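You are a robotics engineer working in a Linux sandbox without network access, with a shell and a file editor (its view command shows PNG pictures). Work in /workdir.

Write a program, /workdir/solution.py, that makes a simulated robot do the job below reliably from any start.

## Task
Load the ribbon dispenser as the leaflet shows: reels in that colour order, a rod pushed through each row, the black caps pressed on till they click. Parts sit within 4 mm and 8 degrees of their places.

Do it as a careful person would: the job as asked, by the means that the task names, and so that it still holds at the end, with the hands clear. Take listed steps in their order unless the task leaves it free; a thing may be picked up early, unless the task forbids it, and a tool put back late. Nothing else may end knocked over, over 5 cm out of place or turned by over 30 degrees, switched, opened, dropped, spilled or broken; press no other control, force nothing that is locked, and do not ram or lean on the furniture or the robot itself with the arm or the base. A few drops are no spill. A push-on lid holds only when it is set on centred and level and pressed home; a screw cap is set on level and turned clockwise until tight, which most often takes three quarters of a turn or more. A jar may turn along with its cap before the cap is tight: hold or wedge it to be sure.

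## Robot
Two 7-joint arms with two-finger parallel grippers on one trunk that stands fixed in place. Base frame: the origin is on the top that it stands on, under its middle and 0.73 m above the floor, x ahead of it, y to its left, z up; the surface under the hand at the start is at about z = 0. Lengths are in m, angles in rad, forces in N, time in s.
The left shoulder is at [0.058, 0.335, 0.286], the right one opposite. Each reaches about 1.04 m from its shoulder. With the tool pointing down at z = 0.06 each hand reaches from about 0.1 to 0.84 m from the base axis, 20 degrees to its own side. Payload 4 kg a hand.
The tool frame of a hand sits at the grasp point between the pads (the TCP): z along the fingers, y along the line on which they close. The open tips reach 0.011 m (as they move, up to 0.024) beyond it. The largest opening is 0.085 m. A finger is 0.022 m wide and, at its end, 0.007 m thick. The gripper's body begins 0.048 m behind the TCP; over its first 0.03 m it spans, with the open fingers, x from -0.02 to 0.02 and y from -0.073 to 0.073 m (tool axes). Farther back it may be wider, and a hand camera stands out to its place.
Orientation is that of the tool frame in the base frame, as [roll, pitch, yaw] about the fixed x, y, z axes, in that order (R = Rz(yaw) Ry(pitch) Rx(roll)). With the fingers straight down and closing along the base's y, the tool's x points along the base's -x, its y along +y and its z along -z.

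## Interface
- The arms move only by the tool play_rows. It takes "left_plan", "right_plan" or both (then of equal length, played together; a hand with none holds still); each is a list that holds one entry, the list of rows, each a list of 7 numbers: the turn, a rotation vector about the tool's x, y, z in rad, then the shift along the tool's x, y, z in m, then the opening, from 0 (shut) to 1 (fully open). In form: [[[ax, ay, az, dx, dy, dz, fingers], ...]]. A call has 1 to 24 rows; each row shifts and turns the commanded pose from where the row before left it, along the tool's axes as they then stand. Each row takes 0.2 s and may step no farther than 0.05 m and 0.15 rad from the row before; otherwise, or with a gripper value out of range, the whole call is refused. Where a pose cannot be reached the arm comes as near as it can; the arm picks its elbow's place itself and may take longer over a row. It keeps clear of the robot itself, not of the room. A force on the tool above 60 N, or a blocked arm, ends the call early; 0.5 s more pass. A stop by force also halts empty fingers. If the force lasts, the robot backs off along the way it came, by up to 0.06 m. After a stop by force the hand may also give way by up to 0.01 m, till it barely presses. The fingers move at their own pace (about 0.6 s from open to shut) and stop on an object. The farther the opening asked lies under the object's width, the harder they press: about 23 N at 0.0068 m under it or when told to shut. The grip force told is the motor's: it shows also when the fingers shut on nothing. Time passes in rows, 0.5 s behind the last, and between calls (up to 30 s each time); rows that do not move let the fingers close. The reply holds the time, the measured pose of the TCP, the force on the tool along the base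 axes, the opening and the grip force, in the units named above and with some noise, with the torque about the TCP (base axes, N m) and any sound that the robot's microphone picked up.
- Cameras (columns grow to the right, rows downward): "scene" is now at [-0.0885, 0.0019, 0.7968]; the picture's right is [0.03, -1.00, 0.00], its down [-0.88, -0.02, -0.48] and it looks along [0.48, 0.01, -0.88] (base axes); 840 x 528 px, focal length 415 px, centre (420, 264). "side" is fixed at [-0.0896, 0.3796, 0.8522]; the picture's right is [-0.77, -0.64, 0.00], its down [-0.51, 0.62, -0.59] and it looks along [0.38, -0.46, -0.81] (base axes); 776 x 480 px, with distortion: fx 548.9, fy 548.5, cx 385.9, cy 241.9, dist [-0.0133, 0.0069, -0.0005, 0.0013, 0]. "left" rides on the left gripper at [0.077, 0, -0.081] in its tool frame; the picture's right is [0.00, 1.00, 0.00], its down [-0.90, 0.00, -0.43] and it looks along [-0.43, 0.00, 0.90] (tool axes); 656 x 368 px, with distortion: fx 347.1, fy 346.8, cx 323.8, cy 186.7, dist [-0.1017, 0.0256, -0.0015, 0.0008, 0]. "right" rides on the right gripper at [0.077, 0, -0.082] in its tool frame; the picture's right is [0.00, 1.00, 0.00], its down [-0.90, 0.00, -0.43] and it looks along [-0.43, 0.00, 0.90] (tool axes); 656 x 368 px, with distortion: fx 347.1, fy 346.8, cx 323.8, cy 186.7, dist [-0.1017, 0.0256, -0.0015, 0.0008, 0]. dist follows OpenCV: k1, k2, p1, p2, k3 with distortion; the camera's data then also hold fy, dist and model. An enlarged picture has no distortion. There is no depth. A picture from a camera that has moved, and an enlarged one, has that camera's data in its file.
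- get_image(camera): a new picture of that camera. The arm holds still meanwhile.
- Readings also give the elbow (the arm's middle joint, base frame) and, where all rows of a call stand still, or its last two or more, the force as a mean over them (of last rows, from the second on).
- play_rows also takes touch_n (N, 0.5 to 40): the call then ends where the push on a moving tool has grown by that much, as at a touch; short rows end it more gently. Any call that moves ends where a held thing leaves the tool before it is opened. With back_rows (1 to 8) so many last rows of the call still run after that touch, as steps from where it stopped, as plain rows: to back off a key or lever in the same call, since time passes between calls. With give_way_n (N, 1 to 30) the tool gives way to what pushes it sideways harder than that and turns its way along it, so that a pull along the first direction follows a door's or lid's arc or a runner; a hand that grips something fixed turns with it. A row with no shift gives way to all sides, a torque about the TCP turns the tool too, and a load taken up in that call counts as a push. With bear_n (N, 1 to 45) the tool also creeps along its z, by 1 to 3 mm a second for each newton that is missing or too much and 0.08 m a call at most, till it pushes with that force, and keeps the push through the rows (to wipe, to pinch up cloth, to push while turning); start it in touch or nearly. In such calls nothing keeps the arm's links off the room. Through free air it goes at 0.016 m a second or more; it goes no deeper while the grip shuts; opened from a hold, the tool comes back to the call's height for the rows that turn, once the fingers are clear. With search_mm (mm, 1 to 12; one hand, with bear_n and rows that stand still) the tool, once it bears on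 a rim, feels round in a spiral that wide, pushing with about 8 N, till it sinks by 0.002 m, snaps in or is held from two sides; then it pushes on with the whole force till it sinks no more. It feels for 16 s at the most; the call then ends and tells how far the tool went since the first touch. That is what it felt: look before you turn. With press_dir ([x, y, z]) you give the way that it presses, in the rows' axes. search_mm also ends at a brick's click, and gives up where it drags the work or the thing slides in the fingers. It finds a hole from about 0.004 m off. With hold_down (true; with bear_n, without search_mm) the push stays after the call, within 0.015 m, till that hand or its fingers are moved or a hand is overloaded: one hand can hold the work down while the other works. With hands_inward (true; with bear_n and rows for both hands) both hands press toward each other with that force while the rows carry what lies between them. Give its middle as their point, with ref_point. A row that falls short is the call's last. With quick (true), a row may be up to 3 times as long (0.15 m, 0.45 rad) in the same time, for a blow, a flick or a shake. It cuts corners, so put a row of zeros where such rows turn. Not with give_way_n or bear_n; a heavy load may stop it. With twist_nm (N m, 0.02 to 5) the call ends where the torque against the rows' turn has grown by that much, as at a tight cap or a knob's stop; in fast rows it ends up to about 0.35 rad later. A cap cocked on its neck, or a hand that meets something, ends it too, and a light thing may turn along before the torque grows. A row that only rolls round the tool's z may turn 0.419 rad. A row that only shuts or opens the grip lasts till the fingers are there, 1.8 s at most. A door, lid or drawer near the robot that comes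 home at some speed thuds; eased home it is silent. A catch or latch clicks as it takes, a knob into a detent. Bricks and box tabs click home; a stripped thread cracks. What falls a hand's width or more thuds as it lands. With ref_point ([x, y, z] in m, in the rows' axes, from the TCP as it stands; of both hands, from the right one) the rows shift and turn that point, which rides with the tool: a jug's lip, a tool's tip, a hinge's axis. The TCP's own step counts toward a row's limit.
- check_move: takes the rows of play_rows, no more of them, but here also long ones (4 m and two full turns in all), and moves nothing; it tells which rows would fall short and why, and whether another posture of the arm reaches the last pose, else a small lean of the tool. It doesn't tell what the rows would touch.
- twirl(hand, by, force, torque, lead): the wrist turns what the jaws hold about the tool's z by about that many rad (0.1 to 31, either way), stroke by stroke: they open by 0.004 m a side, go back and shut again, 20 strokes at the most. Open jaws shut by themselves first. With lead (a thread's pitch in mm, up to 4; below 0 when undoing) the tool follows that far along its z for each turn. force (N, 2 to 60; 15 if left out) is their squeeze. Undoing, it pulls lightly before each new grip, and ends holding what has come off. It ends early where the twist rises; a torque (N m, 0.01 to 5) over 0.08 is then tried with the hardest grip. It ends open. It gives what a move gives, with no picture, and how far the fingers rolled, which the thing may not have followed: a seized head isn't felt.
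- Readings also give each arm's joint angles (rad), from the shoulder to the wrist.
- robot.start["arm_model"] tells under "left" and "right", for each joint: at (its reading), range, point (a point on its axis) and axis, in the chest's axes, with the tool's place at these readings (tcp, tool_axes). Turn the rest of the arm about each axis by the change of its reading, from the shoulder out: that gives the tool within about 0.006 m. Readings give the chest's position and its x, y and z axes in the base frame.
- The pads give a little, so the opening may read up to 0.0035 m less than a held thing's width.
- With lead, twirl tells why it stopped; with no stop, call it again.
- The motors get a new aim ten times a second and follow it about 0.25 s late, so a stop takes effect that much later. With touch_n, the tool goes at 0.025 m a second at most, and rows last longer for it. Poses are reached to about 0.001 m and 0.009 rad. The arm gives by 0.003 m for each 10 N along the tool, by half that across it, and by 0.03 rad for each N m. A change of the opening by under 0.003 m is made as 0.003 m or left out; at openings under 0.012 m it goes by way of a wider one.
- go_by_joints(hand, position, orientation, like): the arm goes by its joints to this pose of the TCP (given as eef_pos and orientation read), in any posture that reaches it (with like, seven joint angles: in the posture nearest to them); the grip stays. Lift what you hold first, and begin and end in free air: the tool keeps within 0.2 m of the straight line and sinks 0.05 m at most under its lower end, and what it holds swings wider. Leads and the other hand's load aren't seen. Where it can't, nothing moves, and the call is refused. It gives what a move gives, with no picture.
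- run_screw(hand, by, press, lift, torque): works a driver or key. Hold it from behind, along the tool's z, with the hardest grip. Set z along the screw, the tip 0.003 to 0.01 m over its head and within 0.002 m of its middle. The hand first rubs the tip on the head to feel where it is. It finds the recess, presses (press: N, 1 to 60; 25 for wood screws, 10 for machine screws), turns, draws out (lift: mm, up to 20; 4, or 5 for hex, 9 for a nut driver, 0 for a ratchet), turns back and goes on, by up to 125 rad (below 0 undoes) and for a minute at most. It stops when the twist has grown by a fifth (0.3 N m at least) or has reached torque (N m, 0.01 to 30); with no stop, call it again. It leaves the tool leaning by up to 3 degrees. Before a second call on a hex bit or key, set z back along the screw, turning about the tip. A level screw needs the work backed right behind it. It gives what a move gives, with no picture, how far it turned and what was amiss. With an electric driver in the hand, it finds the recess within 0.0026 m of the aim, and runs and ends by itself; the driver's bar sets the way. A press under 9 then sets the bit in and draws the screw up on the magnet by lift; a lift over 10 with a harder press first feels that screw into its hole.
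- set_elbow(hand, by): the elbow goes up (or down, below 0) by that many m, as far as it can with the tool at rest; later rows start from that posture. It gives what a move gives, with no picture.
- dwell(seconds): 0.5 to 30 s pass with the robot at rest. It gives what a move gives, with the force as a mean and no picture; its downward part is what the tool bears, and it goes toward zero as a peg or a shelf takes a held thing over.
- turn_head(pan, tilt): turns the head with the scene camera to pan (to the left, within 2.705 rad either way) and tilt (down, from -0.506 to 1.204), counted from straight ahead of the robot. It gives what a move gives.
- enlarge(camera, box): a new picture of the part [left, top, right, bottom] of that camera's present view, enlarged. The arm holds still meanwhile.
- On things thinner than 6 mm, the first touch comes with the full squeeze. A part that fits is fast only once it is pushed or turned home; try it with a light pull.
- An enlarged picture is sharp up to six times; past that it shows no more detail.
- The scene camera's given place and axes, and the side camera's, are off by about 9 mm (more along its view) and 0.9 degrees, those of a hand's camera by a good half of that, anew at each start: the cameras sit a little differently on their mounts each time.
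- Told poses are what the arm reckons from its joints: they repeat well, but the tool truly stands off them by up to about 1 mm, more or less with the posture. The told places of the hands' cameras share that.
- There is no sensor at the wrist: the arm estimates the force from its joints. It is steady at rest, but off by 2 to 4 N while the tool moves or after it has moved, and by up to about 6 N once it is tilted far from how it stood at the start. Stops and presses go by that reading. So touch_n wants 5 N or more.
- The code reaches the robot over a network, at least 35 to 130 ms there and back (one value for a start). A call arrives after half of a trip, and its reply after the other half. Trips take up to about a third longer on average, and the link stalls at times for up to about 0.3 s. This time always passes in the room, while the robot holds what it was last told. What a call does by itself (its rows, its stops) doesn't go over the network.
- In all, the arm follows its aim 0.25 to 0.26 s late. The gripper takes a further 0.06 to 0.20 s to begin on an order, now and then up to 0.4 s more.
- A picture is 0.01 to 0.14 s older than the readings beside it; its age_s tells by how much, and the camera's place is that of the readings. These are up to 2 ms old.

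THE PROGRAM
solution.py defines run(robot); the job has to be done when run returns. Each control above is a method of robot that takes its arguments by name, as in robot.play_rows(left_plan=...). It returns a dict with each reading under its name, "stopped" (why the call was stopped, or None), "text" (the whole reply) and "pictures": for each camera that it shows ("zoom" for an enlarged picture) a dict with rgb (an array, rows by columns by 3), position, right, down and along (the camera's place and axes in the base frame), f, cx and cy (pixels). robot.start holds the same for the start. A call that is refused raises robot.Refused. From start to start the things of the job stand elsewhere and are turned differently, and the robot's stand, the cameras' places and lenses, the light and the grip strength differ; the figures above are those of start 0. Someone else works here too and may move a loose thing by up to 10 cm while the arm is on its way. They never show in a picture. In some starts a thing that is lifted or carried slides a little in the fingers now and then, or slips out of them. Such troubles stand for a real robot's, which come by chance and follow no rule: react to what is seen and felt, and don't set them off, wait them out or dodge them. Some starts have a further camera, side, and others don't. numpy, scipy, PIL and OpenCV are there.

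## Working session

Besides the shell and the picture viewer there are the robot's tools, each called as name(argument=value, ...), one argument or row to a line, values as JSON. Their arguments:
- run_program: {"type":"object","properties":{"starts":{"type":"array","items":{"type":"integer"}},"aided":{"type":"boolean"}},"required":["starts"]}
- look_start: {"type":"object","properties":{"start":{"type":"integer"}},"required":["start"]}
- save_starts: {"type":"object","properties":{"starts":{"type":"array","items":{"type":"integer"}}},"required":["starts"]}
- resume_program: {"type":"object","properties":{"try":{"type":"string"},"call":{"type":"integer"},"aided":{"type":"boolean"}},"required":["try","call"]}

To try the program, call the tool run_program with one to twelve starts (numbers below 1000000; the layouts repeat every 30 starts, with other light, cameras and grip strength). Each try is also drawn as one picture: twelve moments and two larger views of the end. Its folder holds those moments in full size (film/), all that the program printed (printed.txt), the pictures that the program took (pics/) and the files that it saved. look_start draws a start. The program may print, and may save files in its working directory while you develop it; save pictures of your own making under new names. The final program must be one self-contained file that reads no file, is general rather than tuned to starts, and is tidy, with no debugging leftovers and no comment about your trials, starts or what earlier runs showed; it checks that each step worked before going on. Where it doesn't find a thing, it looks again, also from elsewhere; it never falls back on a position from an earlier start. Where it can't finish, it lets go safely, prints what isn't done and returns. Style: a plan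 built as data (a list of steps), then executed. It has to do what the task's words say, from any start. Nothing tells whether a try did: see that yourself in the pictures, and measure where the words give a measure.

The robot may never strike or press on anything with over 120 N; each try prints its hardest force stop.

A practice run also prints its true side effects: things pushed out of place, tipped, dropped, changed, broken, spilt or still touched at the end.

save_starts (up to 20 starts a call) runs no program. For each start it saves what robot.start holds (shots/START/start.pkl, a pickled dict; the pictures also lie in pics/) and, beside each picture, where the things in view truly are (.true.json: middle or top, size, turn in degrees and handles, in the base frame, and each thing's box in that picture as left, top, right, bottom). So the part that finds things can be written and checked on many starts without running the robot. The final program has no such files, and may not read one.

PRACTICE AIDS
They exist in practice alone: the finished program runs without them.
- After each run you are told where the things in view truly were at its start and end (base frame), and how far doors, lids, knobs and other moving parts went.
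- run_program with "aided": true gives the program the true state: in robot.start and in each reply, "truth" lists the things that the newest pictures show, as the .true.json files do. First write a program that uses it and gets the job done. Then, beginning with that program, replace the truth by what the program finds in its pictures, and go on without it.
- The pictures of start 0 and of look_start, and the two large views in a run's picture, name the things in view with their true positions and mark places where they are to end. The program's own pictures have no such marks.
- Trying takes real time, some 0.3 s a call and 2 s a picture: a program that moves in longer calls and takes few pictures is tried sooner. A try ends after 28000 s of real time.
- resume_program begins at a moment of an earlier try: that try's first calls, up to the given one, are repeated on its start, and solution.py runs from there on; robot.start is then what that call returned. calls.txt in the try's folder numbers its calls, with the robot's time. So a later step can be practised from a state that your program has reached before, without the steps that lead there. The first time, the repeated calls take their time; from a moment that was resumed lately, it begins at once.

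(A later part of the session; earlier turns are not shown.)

View /workdir/v.png

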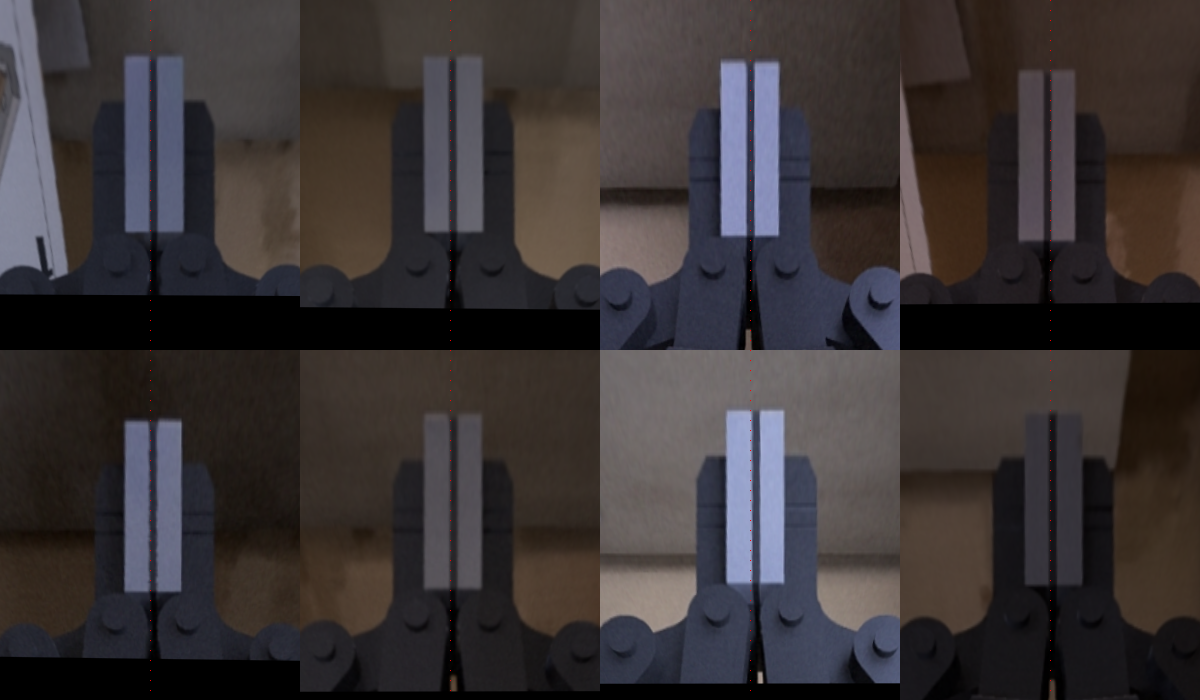

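```bash
cd /workdir; ls; wc -l parts/*; cat parts/h_job.py
```

```text
c61002.pkl
c81166.pkl
c91266.pkl
cal.pkl
cal.py
cal0.npy
cals
capset.py
capz.py
collect2.py
core.py
dbg.py
ds.py
e1.py
e10.py
e2.py
e3.py
e4.py
e5.py
e6.py
e7.py
e8.py
e9.py
ed.py
exp_tail.py
final_v1.py
final_v2.py
final_v3.py
final_v4.py
fit0.py
harness.py
lib0.py
lint.py
mk.py
mkres.py
mkres2.py
mock.py
model.txt
mounts.pkl
o1.txt
o2.txt
parts
parts_bak_0645
parts_bak_v1
parts_bak_v2
parts_bak_v3
parts_bak_v4
pics
rep.py
rodsc.pkl
rodset.pkl
runs
shots
show.py
solution.py
src
start0
t1.py
t10.py
t11.py
t12.py
t13.py
t14.py
t2.py
t20.py
t21.py
t22.py
t23.py
t24.py
t25.py
t26.py
t27.py
t28.py
t29.py
t3.py
t30.py
t31.py
t32.py
t33.py
t34.py
t35.py
t36.py
t37.py
t38.py
t39.py
t4.py
t40.py
t41.py
t42.py
t43.py
t44.py
t45.py
t46.py
t47.py
t48.py
t49.py
t5.py
t50.py
t51.py
t52.py
t53.py
t54.py
t55.py
t56.py
t57.py
t58.py
t59.py
t6.py
t60.py
t61.py
t62.py
t63.py
t64.py
t65.py
t66.py
t67.py
t68.py
t7.py
t8.py
t9.py
tools_m.py
v
v.png
x1.py
   91 parts/a_base.py
  183 parts/b_view.py
  177 parts/c_dispenser.py
  211 parts/d_parts.py
   61 parts/e_leaflet.py
  297 parts/f_arm.py
  294 parts/g_bench.py
  492 parts/h_job.py
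 1806 total
# ---------------------------------------------------------------- the job

TRIES, PLACE_TOLERANCE, ANGLE_TOLERANCE = 12, 0.004, np.radians(8)
ROD_HOME, CAP_HOME = -WALL_OUT - ROD_NECK, WALL_OUT + CAP_END
ROD_BEFORE, CAP_STARTED = -WALL_OUT - ROD_TIP - 0.02, CAP_HOME + 0.004
ROD_STARTED = 0.08  # a rod that is less deep in its row tips when it is let go
ROD_OVERHANG = ROD_STARTED + 0.017  # how far its tip has to stand before the TCP to get there
CAP_SHOWN = 0.032  # this far short of the rod, the wall doesn't hide a held cap from the hand's camera
POCKET_OFFSETS = np.array([0, 1, -1, 0.5, -0.5, 2, -2, 1.5, -1.5, 3, -3]) / 1000
HOLE_OFFSETS = 0.0025 * np.array([0 * Z, Z, -Z, X, -X])
RESTING_SPOTS = list(product((-0.09, -0.04, 0.01, 0.05, 0.095), (0.11, 0.15, 0.21, 0.27, 0.41, 0.47)))
PRESSES = range(10, 41, 3)  # the rising forces on a cap, in newtons
GIVE = 0.0004  # how far a pressing hand gives way for each newton


@dataclass(eq=False)
class Step:
    """One part and the action that fits it. Places are those of its middle, in the dispenser's frame."""
    action: Callable
    part: Part
    row: str
    brought: np.ndarray  # where the hand brings it
    place: np.ndarray  # where it ends
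    tries: int = 0

    @property
    def sense(self):
        """How the part's axis ends, along the rods or against them."""
        return -1 if self.part.kind is CAP else 1

    def __str__(self):
        return f"{self.part} of the {self.row} row"


def make_plan(colours):
    """The job as a list of steps: the reels in these colours, then the rods, then the caps."""
    rows = (("far", np.array([ROW_X, 0, AXLE_Z])), ("near", np.array([-ROW_X, 0, AXLE_Z])))
    pockets = [(row, middle + (k - 1.5) * PITCH * Y) for row, middle in rows for k in range(4)]
    return ([Step(Job.seat_reel, Part(REEL, colour), row, pocket, pocket)
             for colour, (row, pocket) in zip(colours, pockets)] +
            [Step(Job.thread_rod, Part(ROD, "wood"), row, middle + ROD_BEFORE * Y, middle + ROD_HOME * Y)
             for row, middle in rows] +
            [Step(Job.press_cap, Part(CAP, "black"), row, middle + CAP_STARTED * Y, middle + CAP_HOME * Y)
             for row, middle in rows])


def holds(part):
    """Ways in which the part may lie in the fingers, as (cost, hold). A slanting rod lies in the pads' corners."""
    kind = part.kind
    pitches = 0.155 * np.array((-6, -4.5, -3, -1, 0, 1, 3, 4.5, 6) if kind is ROD else range(-10, 11))
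    for way in (1, -1):
        for pitch, (rank, along) in product(pitches, enumerate(kind.grips)):
            axis = way * np.array([np.cos(pitch), 0, np.sin(pitch)])
            depth = kind.depth + 0.009 * abs(np.tan(pitch)) * (kind is ROD)
            hold = Hold(kind, part.colour, depth * Z - along * axis, axis)
            if hold.points()[:, 2].min() > BODY_FRONT - 0.012:
                yield 3 * abs(pitch) + 0.4 * rank, hold
        if kind is not ROD:
            yield 2, Hold(kind, part.colour, (finger_reach(0.02) + kind.width / 6) * Z, way * Y)


def serves(hold):
    """Whether a part can be fitted with that hold: about level, not at the pads' very ends, a rod's tip far out."""
    if norm(hold.axis[1:]) > 0.4:
        return False
    loose = hold.kind is not CAP and hold.at(hold.gripped)[2] > finger_reach(hold.width) - 0.002
    return not loose and (hold.kind is not ROD or hold.at(ROD_TIP)[0] > ROD_OVERHANG)


class Job(Bench):
    """The actions on the parts, and the running of the plan."""

    def __init__(self, robot):
        super().__init__(robot)
        self.plan, self.failed_grasps, self.troubles = [], [], (Trouble, robot.Refused)

    def bringing(self, step, hold):
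        """The pose in which its own hand brings the step's part with that hold, or None if the hold won't do."""
        arm = self.arms[hold.kind.hand]
        pose = arm.placing(hold, self.dispenser.at(step.brought), step.sense * self.dispenser.way)
        if serves(hold) and arm.reaches(pose) and self.room(arm, pose, hold.width, step.part) > -0.0005:
            return pose

    def usable(self, arm, step):
        """The pose in which the hand brings the step's part with its present hold."""
        pose = self.bringing(step, arm.hold)
        if pose is None or arm.side != step.part.kind.hand:
            raise Trouble(f"the {step.part} needs a better grip")
        return pose

    def grasps(self, arm, step):
        """Ways to grip the step's part as (cost, pose, hold). Those like one that has failed there cost more."""
        part = step.part
        failed = [pose.R for pose in self.failed_grasps if part.distance(pose.p) < 0.03]
        for cost, hold in holds(part):
            upright = hold.tool_for(part.centre, part.axis)
            cost += 2 * (self.bringing(step, hold) is None)
            for roll in np.arange(-31, 32) * 0.1:
                pose = upright.turned(roll * part.axis, part.centre)
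                if pose.tilt < 1:
                    failures = sum((abs((pose.R * other).sum(0)) > 0.9).all() for other in failed)
                    yield cost + pose.tilt + 0.2 * angle_between(pose.R[:, 0], arm.inward) + 1.5 * failures, pose, hold

    def best_grasp(self, arm, step):
        """The pose and the opening of the grasp that costs least, where each millimetre of room lacking counts too."""
        best, least = None, np.inf
        for cost, pose, hold in sorted(self.grasps(arm, step), key=itemgetter(0)):
            if cost < least and arm.reaches(pose) and arm.reaches(pose.back(0.05)):
                room = min(self.room(arm, pose.back(back), opening, step.part)
                           for back, opening in ((0, hold.width), (0, hold.opening), (0.025, hold.opening)))
                cost += 1500 * max(0, 0.0008 - room)
                if room > -0.003 and cost < least:
                    best, least = (pose, hold.opening), cost
        if best is None:
            raise Trouble(f"the fingers can't get at the {step.part}")
        return best

    def fetch(self, step):
        """Grips the step's part and takes it out of where it lies."""
        part = step.part
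        arm = self.hand_for(part.kind, part.centre)
        self.misses.append(replace(part))
        pose, opening = self.best_grasp(arm, step)
        self.failed_grasps.append(pose)
        self.travel(arm, pose.back(0.055), opening)
        arm.go(pose.back(0.03))
        if not arm.feel(pose, 8, 0.002):
            raise Trouble(f"something is in the way to the {part}")
        arm.take(part)
        self.misses.pop()
        self.failed_grasps.clear()
        self.lift(arm)
        self.track_dispenser()
        return arm

    def lift(self, arm):
        """Raises what the hand holds, after drawing it out of a row or out from under the trunk's bracket."""
        part, way = arm.held(arm.pose), self.dispenser.way
        depth = self.depth(part)
        if depth > 0:
            level = arm.aim.turned(rotvec(swing(part.axis, way)), part.at(ROD_TIP - depth))
            arm.go(level, level.moved(-(depth + 0.035) * way), step=0.01)
        elif box_distance(arm.aim.moved(0.05 * Z).at(hand_points(arm.hold.width)), ROBOT_BODY).min() < 0:
            arm.go(arm.aim.moved(0.006 * Z), arm.aim.moved(0.006 * Z + 0.06 * unit(flat(part.centre))), step=0.01)
        arm.go(arm.aim.moved(0.03 * Z), step=0.015)

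    def check_hold(self, arm):
        """Sees how a reel or a cap lies in the fingers now."""
        guess, closing = arm.held(arm.pose), arm.pose.R[:, 1]

        def between_pads(states):
            aside = (states[:, :3] - arm.pose.p) @ closing
            return np.column_stack([states[:, :3] - np.outer(aside - np.clip(aside, -0.001, 0.001), closing),
                                    squared(states[:, 3:] @ arm.pose.R) @ arm.pose.R.T])

        states = np.concatenate([poses_near(guess.centre, spread, guess.axis, spread / guess.kind.reach, 1000)
                                 for spread in (0.002, 0.006, 0.012)])
        seen = guess.match([self.look_at(arm, guess)], states, between_pads)
        if seen.score < 0.6 * SURE:
            raise Trouble(f"the {seen} can't be made out in the fingers")
        arm.note_hold(seen)

    def gauge_rod(self, arm):
        """Sees how a rod lies in the fingers now, by following its shaft from them toward the hand's camera."""
        rod, wide, gripped = arm.held(arm.pose), arm.look(), arm.hold.gripped
        points, axis = [rod.at(gripped)], rod.axis
        for _ in range(3):
            guess = points[-1] + 0.022 * axis
            points.append(self.zoom(guess, 0, wide).gauge(guess, axis, ROD_RADIUS))
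            axis = unit(points[-1] - points[-2])
        grip, first, second, last = points
        axis = unit(last - first)
        if norm(np.cross(second - first, axis)) > 0.001 or norm(np.cross(grip - first, axis)) > 0.015:
            raise Trouble(f"the {rod} can't be made out in the fingers")
        arm.note_hold(replace(rod, centre=first + ((grip - first) @ axis - gripped) * axis, axis=axis))

    def resting_poses(self, arm):
        """Poses that set the held part on a free spot where its own hand gets at it, as (cost, pose)."""
        things = [part for part in self.parts if part is not arm.part and part.centre is not None]
        slants = (0,) if abs(arm.hold.axis[2]) < 0.7 else (0, 0.2, -0.2)  # from these it rocks back level
        axes = [Z, -Z, *(unit(heading(self.dispenser.place[2] + k * np.pi / 4) + slant * Z)
                         for k in range(8) for slant in slants)]
        own = self.arms[arm.part.kind.hand]
        for (x, y), side, axis in product(RESTING_SPOTS, (1, -1), axes):
            lain = replace(arm.part, centre=self.dispenser.at([x, side * y, 0]), axis=axis)
            lain.centre += (BOARD_Z * (y < BOARD[1, 1]) - lain.points()[:, 2].min()) * Z
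            points = lain.points()
            room = min(0.04, self.dispenser.free_round(points), *(thing.distance(points).min() for thing in things))
            handy = self.hand_for(lain.kind, lain.centre) is own and own.reaches(Pose(lain.centre, own.rest.R))
            if room > 0.012 and handy and box_distance(points, WORKSPACE).max() < -0.08:
                for roll in np.arange(-3, 3.2, 0.25):
                    pose = arm.hold.tool_for(lain.centre, axis, roll)
                    effort = 0.3 * pose.turn_to(arm.aim) + 3 * norm(pose.p - arm.aim.p)
                    if pose.tilt < 1:
                        yield abs(axis[2]) * (8 - 100 * room) + pose.tilt + effort - 25 * room, pose

    def lay_down(self, arm):
        """Sets what the hand holds on a free spot, with its axis level if that can be."""
        with suppress(Trouble):
            (self.gauge_rod if arm.part.kind is ROD else self.check_hold)(arm)
        for drop, (_, pose) in product((0.003, 0.02), sorted(self.resting_poses(arm), key=itemgetter(0))):
            if arm.reaches(pose) and self.room(arm, pose.moved(drop * Z), arm.hold.opening) > 0:
                self.travel(arm, pose.moved(0.025 * Z))
                arm.feel(pose.moved(-0.012 * Z), 6, 0.002, 0.003)
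                arm.release()
                return
        raise Trouble(f"there is no free spot for the {arm.part}")

    def in_place(self, seen, step):
        mark = ROD_NECK * (seen.kind is ROD)
        return (norm(seen.at(mark) - self.dispenser.at(step.place + mark * Y)) < PLACE_TOLERANCE and
                abs(seen.axis @ self.dispenser.way) > np.cos(ANGLE_TOLERANCE))

    def shows_done(self, view, step, share=0.8):
        """Whether the view bears out the step's part in its place, and no pose near it much better.

        The board's lines may feign a rod's head, so that needs either the colour of wood or a sure match.
        """
        place, way = self.dispenser.at(step.place), step.sense * self.dispenser.way
        head = plane_grid(place + (ROD_END + 0.008) * way, np.cross(way, Z), way, 0.007, 0.004, 0.001)
        doubtful = step.part.kind is ROD and sample(view.likeness("wood", place), view.project(head)).mean() < 0.4

        def match(shift, wobble):
            low, high = np.r_[place - shift, way - wobble], np.r_[place + shift, way + wobble]
            return step.part.match([view], RANDOM.uniform(low, high, (1500, 6)),
                                   lambda states: with_unit_axes(np.clip(states, low, high)), EXACT[1:-1],
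                                   self.dispenser.entry).score

        return match(0.002, 0.03) > max(SURE * (1 if doubtful else 0.75), share * match(0.012, 0.3))

    def note_done(self, step):
        step.part.centre, step.part.axis = self.dispenser.at(step.place), step.sense * self.dispenser.way
        if step.part not in self.fitted:
            self.fitted.append(step.part)

    def confirm(self, step, view):
        """A first look at the fitted part, which a wall may partly hide. The reviews are stricter."""
        if not self.shows_done(view, step, 0.7):
            raise Trouble(f"the {step.part} isn't seen in its place")

    def seat_reel(self, step):
        """Lowers the reel into its pocket, feeling for it along the row if it lands on a divider."""
        if self.in_place(step.part, step):
            return self.note_done(step)
        arm = self.fetch(step)
        self.travel(arm, self.usable(arm, step).moved(0.055 * Z))
        for offset in POCKET_OFFSETS:
            self.check_hold(arm)
            goal = self.usable(arm, step).moved(offset * self.dispenser.way)
            arm.go(goal.moved(0.022 * Z), step=0.015)
            if arm.feel(goal.moved(-0.002 * Z), 6, 0.006, 0.004):
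                arm.release()
                self.note_done(step)
                arm.go(arm.aim.moved(0.055 * Z), step=0.02)
                return self.confirm(step, arm.look())
            arm.go(goal.moved(0.035 * Z), step=0.015)
        raise Trouble(f"the {step.part} won't go into its pocket")

    def start_rod(self, step):
        """Takes the rod and pushes it in as far as the fingers can follow."""
        arm, way = self.fetch(step), self.dispenser.way
        self.travel(arm, self.usable(arm, step).moved(0.02 * Z))
        for offset in HOLE_OFFSETS:
            self.gauge_rod(arm)
            start = self.usable(arm, step).moved(offset)
            hand = self.dispenser.local(start.at(hand_points(arm.hold.width)))
            stroke = -WALL_OUT - hand[hand[:, 2] < WALL_Z + 0.005, 1].max() - 0.003
            arm.go(start, step=0.01)
            if arm.feel(start.moved(stroke * way), 10, 0.003):
                arm.release()
                arm.go(arm.aim.moved(0.045 * Z), step=0.02)
                return
            arm.go(start, step=0.01)
        raise Trouble("the rod won't go into its row")

    def get_behind(self, arm, point, way):
        """Brings the shut fingers down a little short of the point."""
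        self.travel(arm, arm.behind(point - 0.012 * way, way).moved(0.04 * Z), 0)
        if not arm.feel(arm.behind(point - 0.012 * way, way), 8, 0.002, 0.01):
            raise Trouble(f"something is in the way of the {arm.side} fingers")

    def thread_rod(self, step):
        """Starts the rod in its row, and pushes it home by its head with the shut fingers."""
        rod, arm = step.part, self.arms["right"]
        if self.in_place(rod, step):
            return self.note_done(step)
        if self.depth(rod) <= 0:
            self.start_rod(step)
        elif self.depth(rod) < ROD_STARTED or angle_between(rod.axis, self.dispenser.way) > 0.1 or step.tries % 3 == 0:
            self.fetch(step)
            raise Trouble("the rod had stuck, and has been drawn out for a new start")
        way, home = self.dispenser.way, self.dispenser.at(step.place + ROD_END * Y)
        self.get_behind(arm, home + (rod.at(ROD_END) - home) @ way * way, way)
        through = arm.feel(arm.behind(home + 0.004 * way, way), 10, 0.007)
        rod.centre = self.dispenser.at(step.place) + (arm.pose.p - arm.behind(home, way).p) @ way * way
        arm.go(arm.aim.moved(-0.01 * way), arm.aim.moved(0.05 * Z - 0.01 * way), step=0.02)
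        if not through:
            raise Trouble("the rod won't go home")
        self.note_done(step)
        self.confirm(step, self.zoom(rod.centre, 0.16))

    def back_rod(self, step):
        """Sets the right hand's shut fingers against the head of the row's rod."""
        arm, way = self.arms["right"], self.dispenser.way
        head = self.dispenser.at([step.place[0], ROD_HOME + ROD_END, AXLE_Z])
        self.get_behind(arm, head, way)
        arm.feel(arm.behind(head + 0.005 * way, way), 7, 0.008, 0.002)

    def start_cap(self, step):
        """Takes the cap and slips it over the rod's tip, feeling round for that if it doesn't go on."""
        arm = self.fetch(step)
        way, arm.clicked = self.dispenser.way, False
        self.travel(arm, self.usable(arm, step).moved(CAP_SHOWN * way))
        self.back_rod(step)
        for offset in HOLE_OFFSETS:
            self.check_hold(arm)
            goal = self.usable(arm, step).moved(offset)
            arm.go(goal.moved(0.016 * way), step=0.01)
            if arm.feel(goal.moved(-0.003 * way), 8, 0.007, 0.002):
                arm.release()
                arm.go(arm.aim.moved(0.045 * Z), step=0.02)
                return
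            arm.go(goal.moved(CAP_SHOWN * way), step=0.01)
        raise Trouble("the cap won't go onto the rod's tip")

    def move_both(self, goals, step):
        """Moves both hands at once and lets them settle. Tells whether that ran to its end."""
        paths = {arm: arm.path([goal], step) for arm, goal in goals.items()}
        count, plans = max(map(len, paths.values())) + 2, {}
        for arm, path in paths.items():
            plans |= arm.plan(path + path[-1:] * (count - len(path)))
        reply = self.robot.play_rows(**plans)
        for arm, goal in goals.items():
            arm.read(reply)
            arm.aim = arm.pose if reply["stopped"] else goal
        return not reply["stopped"]

    def squeeze(self):
        """Presses the hands together along the rods, ever harder till just past a click, and parts them again."""
        ways = {arm: arm.inward[1] * self.dispenser.way for arm in self.arms.values()}
        for force in PRESSES:
            clicked = self.arms["left"].clicked
            goals = {arm: arm.aim.moved(GIVE * np.clip(force + arm.force @ way, 0, 7) * way)
                     for arm, way in ways.items()}
            if not self.move_both(goals, 0.004) or clicked:
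                break
        for distance in (0, 0.025):
            self.move_both({arm: arm.pose.moved(-distance * way) for arm, way in ways.items()}, 0.01)

    def press_cap(self, step):
        """Starts the cap on its rod, and presses it till it clicks while the other hand backs the rod."""
        cap, arm = step.part, self.arms["left"]
        if self.dispenser.on_tip(cap.centre):
            self.back_rod(step)
        else:
            self.start_cap(step)
        way = self.dispenser.way
        home = self.dispenser.at(step.place + CAP_END * Y + HOLE_OFFSETS[(step.tries - 1) % len(HOLE_OFFSETS)])
        self.get_behind(arm, home + ((cap.centre - home) @ way + CAP_END) * way, -way)
        arm.feel(arm.behind(home, -way), 8, 0.008, 0.002)
        self.squeeze()
        if not arm.clicked:
            raise Trouble("the cap didn't click")
        arm.clicked = False
        self.note_done(step)
        self.free_hands()

    def free_hands(self):
        """Draws the hands back from the work, has them set down what they hold, and sends them to rest."""
        for arm in self.arms.values():
            if arm.part and arm.part.kind is CAP and self.dispenser.on_tip(arm.held(arm.pose).centre):
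                arm.release()
            if arm.part:
                self.lift(arm)
            elif arm.aim.p[2] < TRAVEL_HEIGHTS[0]:
                arm.go(arm.aim.back(0.05), step=0.02)
        for arm in self.arms.values():
            if arm.part:
                self.make_way(arm)
                self.lay_down(arm)
                arm.go(arm.aim.back(0.05), step=0.02)
        self.make_way()

    def locked(self, step):
        """Whether a rod or a cap that came after it holds the step's part in its row, or may do so."""
        later = [other.part for other in self.plan[self.plan.index(step):]
                 if other.tries and other.row == step.row and other.part.kind is not step.part.kind]
        return any(part in self.fitted or part.centre is None or self.depth(part) > 0 for part in later)

    def review(self):
        """Looks over the fitted reels and rods, and tells which aren't seen in place. Loose ones are taken up again."""
        self.free_hands()
        if not self.track_dispenser():
            self.find_dispenser()
        view, amiss = self.zoom(self.dispenser.at(AXLE_Z * Z), 0.16), []
        for step in self.plan:
            if step.part in self.fitted:
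                self.note_done(step)
                if not (step.part.kind is CAP or self.shows_done(view, step) or
                        self.inspect(step.part, replace(step.part), False) and self.in_place(step.part, step)):
                    print(f"{step}: no longer seen in its place")
                    amiss.append(step)
                    if not self.locked(step):
                        self.fitted.remove(step.part)
        self.make_way()
        return amiss

    def row_match(self, step, view):
        """The rod, however deep it may be in the step's row, that the view bears out best."""
        hole = self.dispenser.at([step.place[0], -WALL_OUT, AXLE_Z])

        def through_hole(states):
            axes = unit(states[:, 3:])
            along = np.clip(((states[:, :3] - hole) * axes).sum(1, keepdims=True), -ROD_TIP, -ROD_NECK)
            return np.column_stack([hole + along * axes, axes])

        return step.part.match([view], poses_near(hole, 0.07, self.dispenser.way, 0.07), through_hole,
                               entry=self.dispenser.entry)

    def left_in_row(self, step):
        """Looks whether a failed try has left a rod in the step's row, and takes it for the step's rod if so."""
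        if step.part.kind is not ROD or not step.tries:
            return False
        seen = self.row_match(step, self.zoom(self.dispenser.at([0, -0.15, AXLE_Z]), 0.2))
        return seen.score > 0.9 * SURE and self.inspect(step.part, seen, False)

    def perform(self, step):
        found = self.left_in_row(step)
        step.tries += 1
        if not found:
            self.locate(step.part)
        step.action(self, step)

    def undone(self):
        return [step for step in self.plan if step.part not in self.fitted]

    def next_step(self):
        """The first step that is undone. A reel that keeps failing waits for other reels to get out of its way."""
        reels = [step for step in self.undone() if step.part.kind is REEL]
        return min(reels, key=lambda step: step.tries // 3) if reels else self.undone()[0]

    def persist(self, action):
        """Runs an action, up to three times if it meets with trouble."""
        for left in (2, 1, 0):
            try:
                return action()
            except self.troubles as trouble:
                if not left:
                    raise
                print(f"Once more: {trouble}")

    def execute(self, plan):
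        """Takes the steps in their order, with a review after each sort of part and after any trouble."""
        self.plan, self.parts, amiss = plan, [step.part for step in plan], []
        self.survey(self.board_views(), REEL, ROD)
        while self.undone():
            step = self.next_step()
            if step.tries == TRIES:
                raise Trouble(f"the {step} failed {TRIES} times")
            try:
                self.perform(step)
                if any(other.part.kind is step.part.kind for other in self.undone()):
                    continue
            except self.troubles as trouble:
                print(f"{step}: {trouble}")
            amiss = self.persist(self.review)
        if amiss:
            raise Trouble("the last review didn't find in its place: " + ", ".join(map(str, amiss)))

    def give_up(self):
        """Leaves the hands empty and clear. What can't be set on a free spot is set down where it is."""
        with suppress(*self.troubles):
            self.free_hands()
        for arm in self.arms.values():
            with suppress(*self.troubles):
                if arm.part:
                    arm.feel(arm.aim.moved(-arm.aim.p[2] * Z), 6, 0.002)
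                    arm.release()
                arm.go(arm.aim.raised(0.2))


def run(robot):
    job = Job(robot)
    try:
        job.persist(job.ready_arms)
        job.persist(job.calibrate)
        job.execute(make_plan(job.persist(job.read_leaflet)))
        print("Done: the dispenser is loaded.")
    except Exception as trouble:
        job.give_up()
        print(f"Stopped: {trouble}")
        print("Not done:", ", ".join(map(str, job.undone())) or ("the last check" if job.plan else "the whole job"))
```

```bash
cd /workdir; cat parts/a_base.py parts/b_view.py parts/c_dispenser.py
```

```text
"""Load the ribbon dispenser: reels in the leaflet's order, two rods, two caps.

Lengths are in metres and angles in radians. The dispenser's frame has its origin on the
table under its middle, x away from the robot and y along the rods, from head to cap.
"""
from contextlib import suppress
from dataclasses import dataclass, field, replace
from functools import cache, partial
from itertools import product, zip_longest
from operator import itemgetter
from typing import Callable, NamedTuple

import cv2
import numpy as np
from scipy.optimize import linear_sum_assignment
from scipy.spatial.transform import Rotation

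X, Y, Z = np.eye(3)
RANDOM = np.random.default_rng(0)


class Trouble(Exception):
    """An action did not come out as meant; the step may be tried again."""


# ---------------------------------------------------------------- geometry

def turn(vector):
    return Rotation.from_rotvec(vector).as_matrix()


def rotvec(matrix):
    return Rotation.from_matrix(matrix).as_rotvec()


def norm(v):
    return np.sqrt(np.einsum("...i,...i", v, v))


def unit(v):
    return v / (norm(v)[..., None] + 1e-12)


def flat(v):
    return v * [1, 1, 0]


def heading(angle):
    return np.array([np.cos(angle), np.sin(angle), 0.0])


def angle_between(a, b):
    return np.arccos(np.clip(unit(a) @ unit(b), -1, 1))


def angle_about(axis, a, b):
    return np.arctan2(np.cross(a, b) @ axis, a @ b)


def frame(x, z=-Z):
    """Axes with this x, and z as near to the given one as it can be."""
    x = unit(x)
    z = unit(z - (z @ x) * x)
    return np.column_stack([x, np.cross(z, x), z])


def swing(a, b):
    """The shortest rotation that takes direction a to direction b."""
    return turn(unit(np.cross(a, b)) * angle_between(a, b))


def box(x, y, z):
    return np.sort([x, y, z], axis=1).T


def box_distance(points, boxes):
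    """Signed distance of each point from the nearest of the boxes."""
    out = np.maximum(boxes[:, 0] - points[:, None], points[:, None] - boxes[:, 1])
    return (norm(np.maximum(out, 0)) + np.minimum(out.max(2), 0)).min(1)


def hidden(points, eye, boxes):
    """Which of the points a box hides from the eye."""
    ray = eye - points + 1e-9
    start = points + 0.0008 * unit(ray)
    near = (boxes[:, 0] + 1e-4 - start[:, None]) / ray[:, None]
    far = (boxes[:, 1] - 1e-4 - start[:, None]) / ray[:, None]
    enter, leave = np.minimum(near, far).max(2), np.maximum(near, far).min(2)
    return ((leave > np.maximum(enter, 0)) & (enter < 1)).any(1)


# ---------------------------------------------------------------- pictures

def sample(image, uv):
    """Bilinear values of an image at pixel places of any shape; zero outside it."""
    points = np.asarray(uv, np.float32).reshape(-1, 2)
    grid = np.resize(points, (len(points) // 1024 + 1, 1024, 2))
    values = cv2.remap(image, grid, None, cv2.INTER_LINEAR)
    return values.reshape(-1, *image.shape[2:])[:len(points)].reshape(uv.shape[:-1] + image.shape[2:])


def blur(image, sigma):
    return cv2.GaussianBlur(image, (0, 0), sigma)


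def peaks(score, count, apart):
    """The highest places of a map as (value, row, column), at least so many cells apart."""
    score, found = score.copy(), []
    for _ in range(count):
        row, column = np.unravel_index(np.argmax(score), score.shape)
        found.append((score[row, column], row, column))
        cv2.circle(score, (int(column), int(row)), apart, float(score.min()), -1)
    return found


def climb(score, states, spread, levels, tidy=lambda states: states):
    """Improves the best of many states by random steps, ever smaller on ever sharper pictures."""
    for coarseness, keep in levels:
        values = score(states, coarseness)
        best = np.argsort(-values)[:keep]
        states, values = states[best], values[best]
        shape = (len(states), max(6, 400 // len(states)))
        for _ in range(6):
            steps = RANDOM.normal(size=(*shape, len(spread))) * RANDOM.uniform(0.2, 1.3, (*shape, 1))
            tries = tidy((states[:, None] + coarseness * spread * steps).reshape(-1, len(spread)))
            scores = np.column_stack([values, score(tries, coarseness).reshape(shape)])
            tries = np.concatenate([states[:, None], tries.reshape(*shape, -1)], 1)
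            states, values = tries[np.arange(len(states)), scores.argmax(1)], scores.max(1)
    return states[np.argmax(values)], values.max()


# Colours as (red against blue, green against both) in logarithms, counted from a dull grey,
# and the least share of that which is left in shade or sheen.
TINT_AXES, DULL = np.float32(unit(np.array([[1, 0, -1], [-1, 2, -1]])).T), np.float32([0.03, -0.08])
RIBBONS = {"red": (0.47, -0.35), "orange": (0.69, 0.11), "yellow": (0.63, 0.36), "green": (-0.15, 0.51),
           "teal": (-0.66, 0.42), "blue": (-0.68, 0.04), "purple": (-0.30, -0.28), "pink": (0.08, -0.22)}
PALETTE = {**{name: (tint, 0.7) for name, tint in RIBBONS.items()},
           "wood": ((0.27, 0.09), 0.9), "table": ((0.08, 0.08), 0), "board": ((-0.12, 0), 0)}


def colour_tables():
    """For each colour, how likely it is at each place of the plane of tints. Wood in warm light looks orange."""
    tints = np.stack(np.meshgrid(*[np.linspace(-2, 2, 401)] * 2), -1)
    odds = {}
    for name, (tint, least) in PALETTE.items():
        share = np.clip(tints @ tint / np.dot(tint, tint), least, 1.8 if name in RIBBONS else 1.2)
        odds[name] = (1 + (norm(tints - share[..., None] * tint) / 0.08) ** 2) ** -4
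    tables = {name: np.float32(value / sum(odds.values())) for name, value in odds.items()}
    return tables | {"wood": tables["wood"] + tables["orange"]}


COLOURS = colour_tables()


@dataclass
class Camera:
    """What is learnt about a camera: how it sits off its told place, and its picture of grey."""
    name: str
    mount: np.ndarray = field(default_factory=lambda: np.zeros(6))
    grey: np.ndarray = field(default_factory=lambda: np.ones(3))


class View:
    """One picture, freed of distortion, and the geometry of the camera that took it."""

    def __init__(self, picture, camera):
        self.camera = camera
        self.told_eye = np.array(picture["position"], float)
        u, _, vt = np.linalg.svd(np.array([picture[k] for k in ("right", "down", "along")], float).T)
        self.told_axes = u @ vt
        self.focal = float(picture["f"])
        self.centre = np.array([picture["cx"], picture["cy"]], float) - 0.5
        self.rgb = np.asarray(picture["rgb"], np.float32)
        if np.any(picture.get("dist", 0)):
            told, plain = (np.array([[self.focal, 0, self.centre[0]], [0, f, self.centre[1]], [0, 0, 1]])
                           for f in (picture["fy"], self.focal))
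            self.rgb = cv2.undistort(self.rgb, told, np.array(picture["dist"], float), None, plain)
        self.tone = blur(np.sqrt(self.rgb + 4), 0.9)
        self.size = np.array(self.rgb.shape[1::-1])

    @property
    def eye(self):
        return self.told_eye + self.told_axes @ self.camera.mount[:3]

    @property
    def axes(self):
        return self.told_axes @ turn(self.camera.mount[3:])

    def project(self, points):
        local = (points - self.eye) @ self.axes
        return local[..., :2] / np.maximum(local[..., 2:], 0.005) * self.focal + self.centre

    def ray(self, uv):
        return unit(self.axes @ [*(uv - self.centre) / self.focal, 1])

    def on_level(self, uv, z):
        ray = self.ray(uv)
        return self.eye + ray * (z - self.eye[2]) / min(ray[2], -0.01)

    def crisp_edges(self, point, spread):
        """Thin edges as vectors at twice their normal's angle, without soft shadows and the board's lines.

        Those lines are taken to spread by that many pixels in the picture.
        """
        size = 2 * int(0.00055 * self.scale(point) + spread / 2 + 0.5) + 1
        tone = cv2.morphologyEx(self.tone, cv2.MORPH_OPEN, np.ones((size, size), np.uint8))
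        slopes = [cv2.Sobel(tone, -1, *order) / 8 for order in ((1, 0), (0, 1))]
        ridge = cv2.Canny(*(np.int16(100 * slope) for slope in slopes), 5, 10, L2gradient=True) > 0
        gx, gy = (slope - blur(slope, 3) for slope in slopes)
        doubled = np.dstack([(gx * gx - gy * gy).sum(2), 2 * (gx * gy).sum(2)])
        return doubled * (ridge / (norm(doubled) + 0.03))[..., None]

    def tint_and_shade(self):
        light = np.log((blur(self.rgb, 1.0) + 3) / np.float32(self.camera.grey))
        return light @ TINT_AXES - DULL, light.max(2)

    def likeness(self, colour, point):
        """Up to 1, how much each pixel has that colour. Black is what is darker than its surroundings there."""
        tint, shade = self.tint_and_shade()
        if colour != "black":
            return sample(COLOURS[colour], 200 + 100 * tint) * np.clip(shade + 2.6, 0, 1)
        shrink = min(1, 500 / self.scale(point))
        small = cv2.resize(np.uint8(np.clip(160 + 40 * shade, 0, 255)), None, fx=shrink, fy=shrink)
        around = (np.float32(cv2.resize(cv2.medianBlur(small, 31), tuple(self.size))) - 160) / 40
        coloured = (1 - sample(COLOURS["table"] + COLOURS["board"], 200 + 100 * tint)) * np.clip(shade + 2, 0, 1)
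        return np.clip((around - shade - 0.05) / 0.5, 0, 1) - 2 * coloured

    def inside(self, uv, margin=3):
        return ((uv >= margin) & (uv <= self.size - 1 - margin)).all(-1)

    def scale(self, point):
        """Pixels per metre at that point."""
        return self.focal / ((point - self.eye) @ self.axes[:, 2])

    def best_outline(self, outlines, normal, span):
        """Of many outlines of a bright thing, spread over that span, the one that fits best."""
        light, out = blur(self.tone.mean(2), max(1, span / 20)), max(1.5, span / 12) * normal
        drop = sample(light, outlines - out) - sample(light, outlines + out)
        return outlines[np.argmax((np.tanh(drop) * self.inside(outlines, 6)).sum(1))]

    def nearest_edges(self, image, uv, normal, span):
        """For each place, the offset of the image's best edge along its normal, and whether there is one."""
        steps = np.arange(-span - 1, span + 1.01, 0.5)
        tangent = normal[:, ::-1] * [-1, 1]
        line = uv[:, None] + steps[:, None] * normal[:, None]
        profile = sum(sample(image, line + k * tangent[:, None]) for k in range(-2, 3)) / 5
        slope, steps = norm(profile[:, 2:] - profile[:, :-2]), steps[1:-1]
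        best = np.clip(np.argmax(slope * np.exp(-0.5 * (steps / span) ** 2), 1), 1, len(steps) - 2)
        a, b, c = (slope[np.arange(len(uv)), best + k] for k in (-1, 0, 1))
        offset = steps[best] + 0.25 * np.clip((a - c) / np.minimum(a - 2 * b + c, -1e-6), -2, 2)
        return offset, (b >= np.maximum(a, c)) & (b > 0.2)

    def gauge(self, point, way, radius):
        """Moves a point of a wooden shaft's axis along its ray, to where the shaft is as wide as it is seen.

        Its edges are taken in red and green against blue, where the board's lines and shadows hardly show.
        """
        tone = self.tone * np.float32(np.sqrt(self.camera.grey.mean() / self.camera.grey))
        warmth = tone[..., :2] - tone[..., 2:]
        line, across = point + np.linspace(-0.004, 0.004, 15)[:, None] * way, unit(np.cross(way, point - self.eye))
        left, right = (self.project(line + side * radius * across) for side in (-1, 1))
        (a, found_a), (b, found_b) = (self.nearest_edges(warmth, uv, unit(right - left), 45) for uv in (left, right))
        found = found_a & found_b & self.inside(left) & self.inside(right)
        if found.sum() < 6:
            raise Trouble("the shaft's edges can't be made out")
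        return self.eye + (point - self.eye) / np.median((1 + (b - a) / norm(right - left))[found])


def plane_grid(origin, u, v, half_u, half_v, cell):
    """Points of a plane, rows along u and columns along v."""
    a, b = np.arange(-half_u, half_u, cell), np.arange(-half_v, half_v, cell)
    return origin + a[:, None, None] * u + b[None, :, None] * v


# ---------------------------------------------------------------- the dispenser

BOARD_Z, WALL_Z, AXLE_Z = 0.012, 0.060, 0.042
ROW_X, PITCH, WALL_IN, WALL_OUT = 0.040, 0.0318, 0.063, 0.073
WALLS = [box((-0.07, 0.07), (s * WALL_IN, s * WALL_OUT), (BOARD_Z, WALL_Z)) for s in (1, -1)]
RAILS = [box((s * a, s * b), (-WALL_IN, WALL_IN), (BOARD_Z, 0.0284))
         for s in (1, -1) for a, b in ((0.0102, 0.0187), (0.062, 0.0706))]
DIVIDERS = [box((s * 0.0187, s * 0.0615), (k * PITCH - 0.0053, k * PITCH + 0.0053), (BOARD_Z, 0.0336))
            for s in (1, -1) for k in (-1, 0, 1)]
SOLIDS = np.array(WALLS + RAILS + DIVIDERS)
BOARD = box((-0.145, 0.125), (-0.35, 0.35), (-1, BOARD_Z))
# The board holds reels, caps, rods and the dispenser between pairs of wooden rails.
# Each line has the pairs' middles in x, the rails' distances from those, their spans in y and their top.
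CRADLES = [box((x + s * near, x + s * far), span, (BOARD_Z, top)) for middles, (near, far), spans, top in (
    ((-0.0435, 0.0515), (0.019, 0.027), [(0.143, 0.333)], 0.0215),
    ((-0.113,), (0.0075, 0.0115), [(0.115, 0.133), (0.169, 0.187)], 0.0155),
    ((-0.0825, -0.124), (0.0045, 0.0085), [(-0.156, -0.146), (-0.25, -0.24)], 0.027),
    ((0,), (0.053, 0.079), [(0.055, 0.082), (-0.082, -0.055)], 0.022))
    for x, s, span in product(middles, (1, -1), spans)]
ON_BOARD = np.array([*SOLIDS, *CRADLES])
# How far a camera may be shifted along its axes, and turned about them.
HAND_MOUNT, HEAD_MOUNT = (0.004, 0.004, 0.008, *[0.008] * 3), (0.006, 0.006, 0.012, *[0.01] * 3)
AGREED, WELL_AGREED = 0.35, 0.6  # the share of the dispenser's edges that a fit has to find, and that ends a search
EDGE_SPAN = 0.0025  # neighbouring edges lie farther apart than twice this


def top_edges(boxes, along_x, along_y):
    """Points on the upper edges of boxes, each with its edge's direction, clockwise from above."""
    return [(np.where(way, low + t * (high - low), [*corner[:2], high[2]]), sense * way)
            for low, high in boxes for way, count, senses in ((X, along_x, (-1, 1)), (Y, along_y, (1, -1)))
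            for corner, sense in zip((low, high), senses) for t in (np.arange(count) + 1) / (count + 1)]


EDGE_POINTS, EDGE_WAYS = map(np.array, zip(*top_edges(WALLS, 18, 3), *top_edges(RAILS, 0, 14),
                                           *top_edges(DIVIDERS, 5, 0)))


def off_axle(local):
    return np.hypot(abs(local[..., 0]) - ROW_X, local[..., 2] - AXLE_Z)


class Dispenser:
    """Where the dispenser stands, as x, y and yaw."""

    def __init__(self, place):
        self.place = np.array(place, float)

    @property
    def axes(self):
        return turn(self.place[2] * Z)

    def at(self, local):
        return np.asarray(local) @ self.axes.T + flat(self.place)

    def local(self, points):
        return (points - flat(self.place)) @ self.axes

    @property
    def way(self):
        """The direction in which the rods go in."""
        return self.axes[:, 1]

    def distance(self, points):
        return box_distance(self.local(points), np.array([*ON_BOARD, BOARD]))

    def free_round(self, points):
        """How far the points keep from the dispenser and the cradles, and to one side of the board's edges."""
        local = self.local(points)
        beyond = box_distance(local - 0.5 * Z, BOARD[None])
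        return min(box_distance(local, ON_BOARD).min(), max(beyond.min(), -beyond.max()))

    def entry(self, centre, axis):
        """Where along their axes rods pass into a row through its first wall; at infinity if they don't."""
        centre, axis = self.local(centre), axis @ self.axes
        along = -(WALL_OUT + centre[..., 1]) / np.maximum(axis[..., 1], 0.9)
        passes = (off_axle(centre + along[..., None] * axis) < 0.006) & (axis[..., 1] > 0.96)
        return np.where(passes & (along > ROD_NECK - 0.005), along, np.inf)

    def on_tip(self, point):
        """Whether a cap with its middle there sits on the tip of a row's rod."""
        return off_axle(self.local(point)) < 0.008 and 0 < self.local(point)[1] - WALL_OUT < 0.025

    def edges_in(self, view, span):
        """The model's edge points that the view should show, with the edges found near them."""
        points = self.at(EDGE_POINTS)
        uv = view.project(points)
        normal = unit(view.project(self.at(EDGE_POINTS + 1e-4 * EDGE_WAYS)) - uv)[:, ::-1] * [1, -1]
        shown = view.inside(uv, 5) & ~hidden(EDGE_POINTS, self.local(view.eye), SOLIDS)
        index = np.flatnonzero(shown)
        uv, normal, scale = uv[index], normal[index], view.scale(points.mean(0))
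        if span > EDGE_SPAN:
            shifts = plane_grid(0 * Z, X, Y, span, span, span / 15).reshape(-1, 1, 3)
            uv = view.best_outline(view.project(points[index] + shifts), normal, span * scale)
        offset, found = view.nearest_edges(view.tone, uv, normal, max(2, min(span, EDGE_SPAN) * scale))
        return index[found], (uv + offset[:, None] * normal)[found], normal[found], len(index)

    def adjust(self, views, edges, place_sigma, mount_sigma, outlier):
        """Moves the place, and the mount of the views' camera, onto the edges. Tells what is left over."""
        camera = views[0].camera
        sigma = np.r_[place_sigma, place_sigma, 5 * place_sigma, mount_sigma]
        first, step = np.r_[self.place, camera.mount], np.zeros(9)
        prior = np.r_[0, 0, 0, camera.mount] / (sigma + 1e-12) * (sigma > 0)

        def misses(x):
            self.place, camera.mount = np.split(first + x * sigma, [3])
            return np.concatenate([((v.project(self.at(EDGE_POINTS[i])) - uv) * n).sum(1) / v.scale(flat(self.place))
                                   for v, (i, uv, n, _) in zip(views, edges)])

        miss = misses(step)
        slope = np.array([(misses(1e-3 * e) - miss) / 1e-3 for e in np.eye(9)]).T
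        for _ in range(8):
            weight = 1 / (1 + ((miss + slope @ step) / outlier) ** 2) / 0.0004 ** 2
            step = -np.linalg.solve(slope.T @ (slope * weight[:, None]) + np.eye(9), slope.T @ (weight * miss) + prior)
        return abs(misses(step))

    def fit(self, views, spans, place_sigma, mount_sigma=(0,) * 6):
        """Fits to the edges found within ever smaller spans. Tells what share of them agree."""
        for span in spans:
            edges = [self.edges_in(view, span) for view in views]
            miss = self.adjust(views, edges, place_sigma, mount_sigma, span / 4)
        return np.sum(miss < 0.0006) / max(40, sum(shown for *_, shown in edges))

    def fit_with_hand_camera(self, views, spans):
        """Like fit. Each of the arm's poses is a little off, so each view's edges are picked by a fit of its own."""
        self.fit(views, spans, 0.02, HAND_MOUNT)
        for _ in range(2):
            edges = []
            for view in views:
                alone = Dispenser(self.place)
                alone.fit([view], (0.004, 0.002, 0.002, 0.001), 0.003)
                edges.append(alone.edges_in(view, 0.001))
            miss = self.adjust(views, edges, 0.02, HAND_MOUNT, 0.002)
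        return np.sum(miss < 0.001) / max(40, sum(shown for *_, shown in edges))

    def grey(self, views):
        """The colour in which these views show the grey tops of the walls."""
        points = self.at([[x, y, WALL_Z] for x in np.linspace(-0.06, 0.06, 13) for y in (-0.068, 0.068)])
        values = [sample(v.rgb, uv)[v.inside(uv)] for v in views for uv in [v.project(points)]]
        return np.median(np.concatenate(values), 0) + 1


def best_hand_fit(views, guess):
    """Agreement, dispenser and mount of the best fit round the guess. Pockets and rows repeat; it may be one off."""
    def fit(place, mount, spans):
        views[0].camera.mount, found = mount.copy(), Dispenser(place)
        return found.fit_with_hand_camera(views, spans), found, views[0].camera.mount

    fits = []
    for wide, x, y, ahead in product(((0.024,), ()), *[(0, 0.018, -0.018)] * 3):
        fits.append(fit(guess.place + [x, y, 0], np.r_[ahead * Z, 0, 0, 0], (*wide, 0.012, 0.012, 0.006, 0.006)))
        if fits[-1][0] > WELL_AGREED:
            break
    for _ in range(2):
        _, found, mount = max(fits, key=itemgetter(0))
        fits += [fit(found.place + sign * found.axes @ shift, mount, (0.006,))
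                 for sign in (1, -1) for shift in (PITCH * Y, 2 * ROW_X * X)]
    return max(fits, key=itemgetter(0))


def dispenser_guesses(view):
    """Places where the view shows two pale bars as long and as far apart as the walls."""
    pale, cell, found = np.log(blur(view.rgb.min(2), 0.7) + 10), 0.002, []
    for yaw in np.radians(np.arange(-45, 46, 3)):
        grid = plane_grid(np.array([0.38, 0, WALL_Z]), heading(yaw), heading(yaw + np.pi / 2), 0.45, 0.6, cell)
        top = sample(pale, view.project(grid))
        ridge = np.tanh(top - np.maximum(np.roll(top, 9, 1), np.roll(top, -9, 1)))
        beyond = cv2.blur(ridge, (3, 9))
        bar = cv2.blur(ridge, (3, 69)) - 0.1 * (np.roll(beyond, 41, 0) + np.roll(beyond, -41, 0))
        score = np.minimum(np.roll(bar, 34, 1), np.roll(bar, -34, 1))
        found += [(value, *grid[row, column, :2], yaw) for value, row, column in peaks(score, 3, 25)]
    guesses = []
    for _, *place in sorted(found, reverse=True):
        if all(norm(np.subtract(place, other)[:2]) > 0.05 for other in guesses):
            guesses.append(place)
    return guesses[:3]
```

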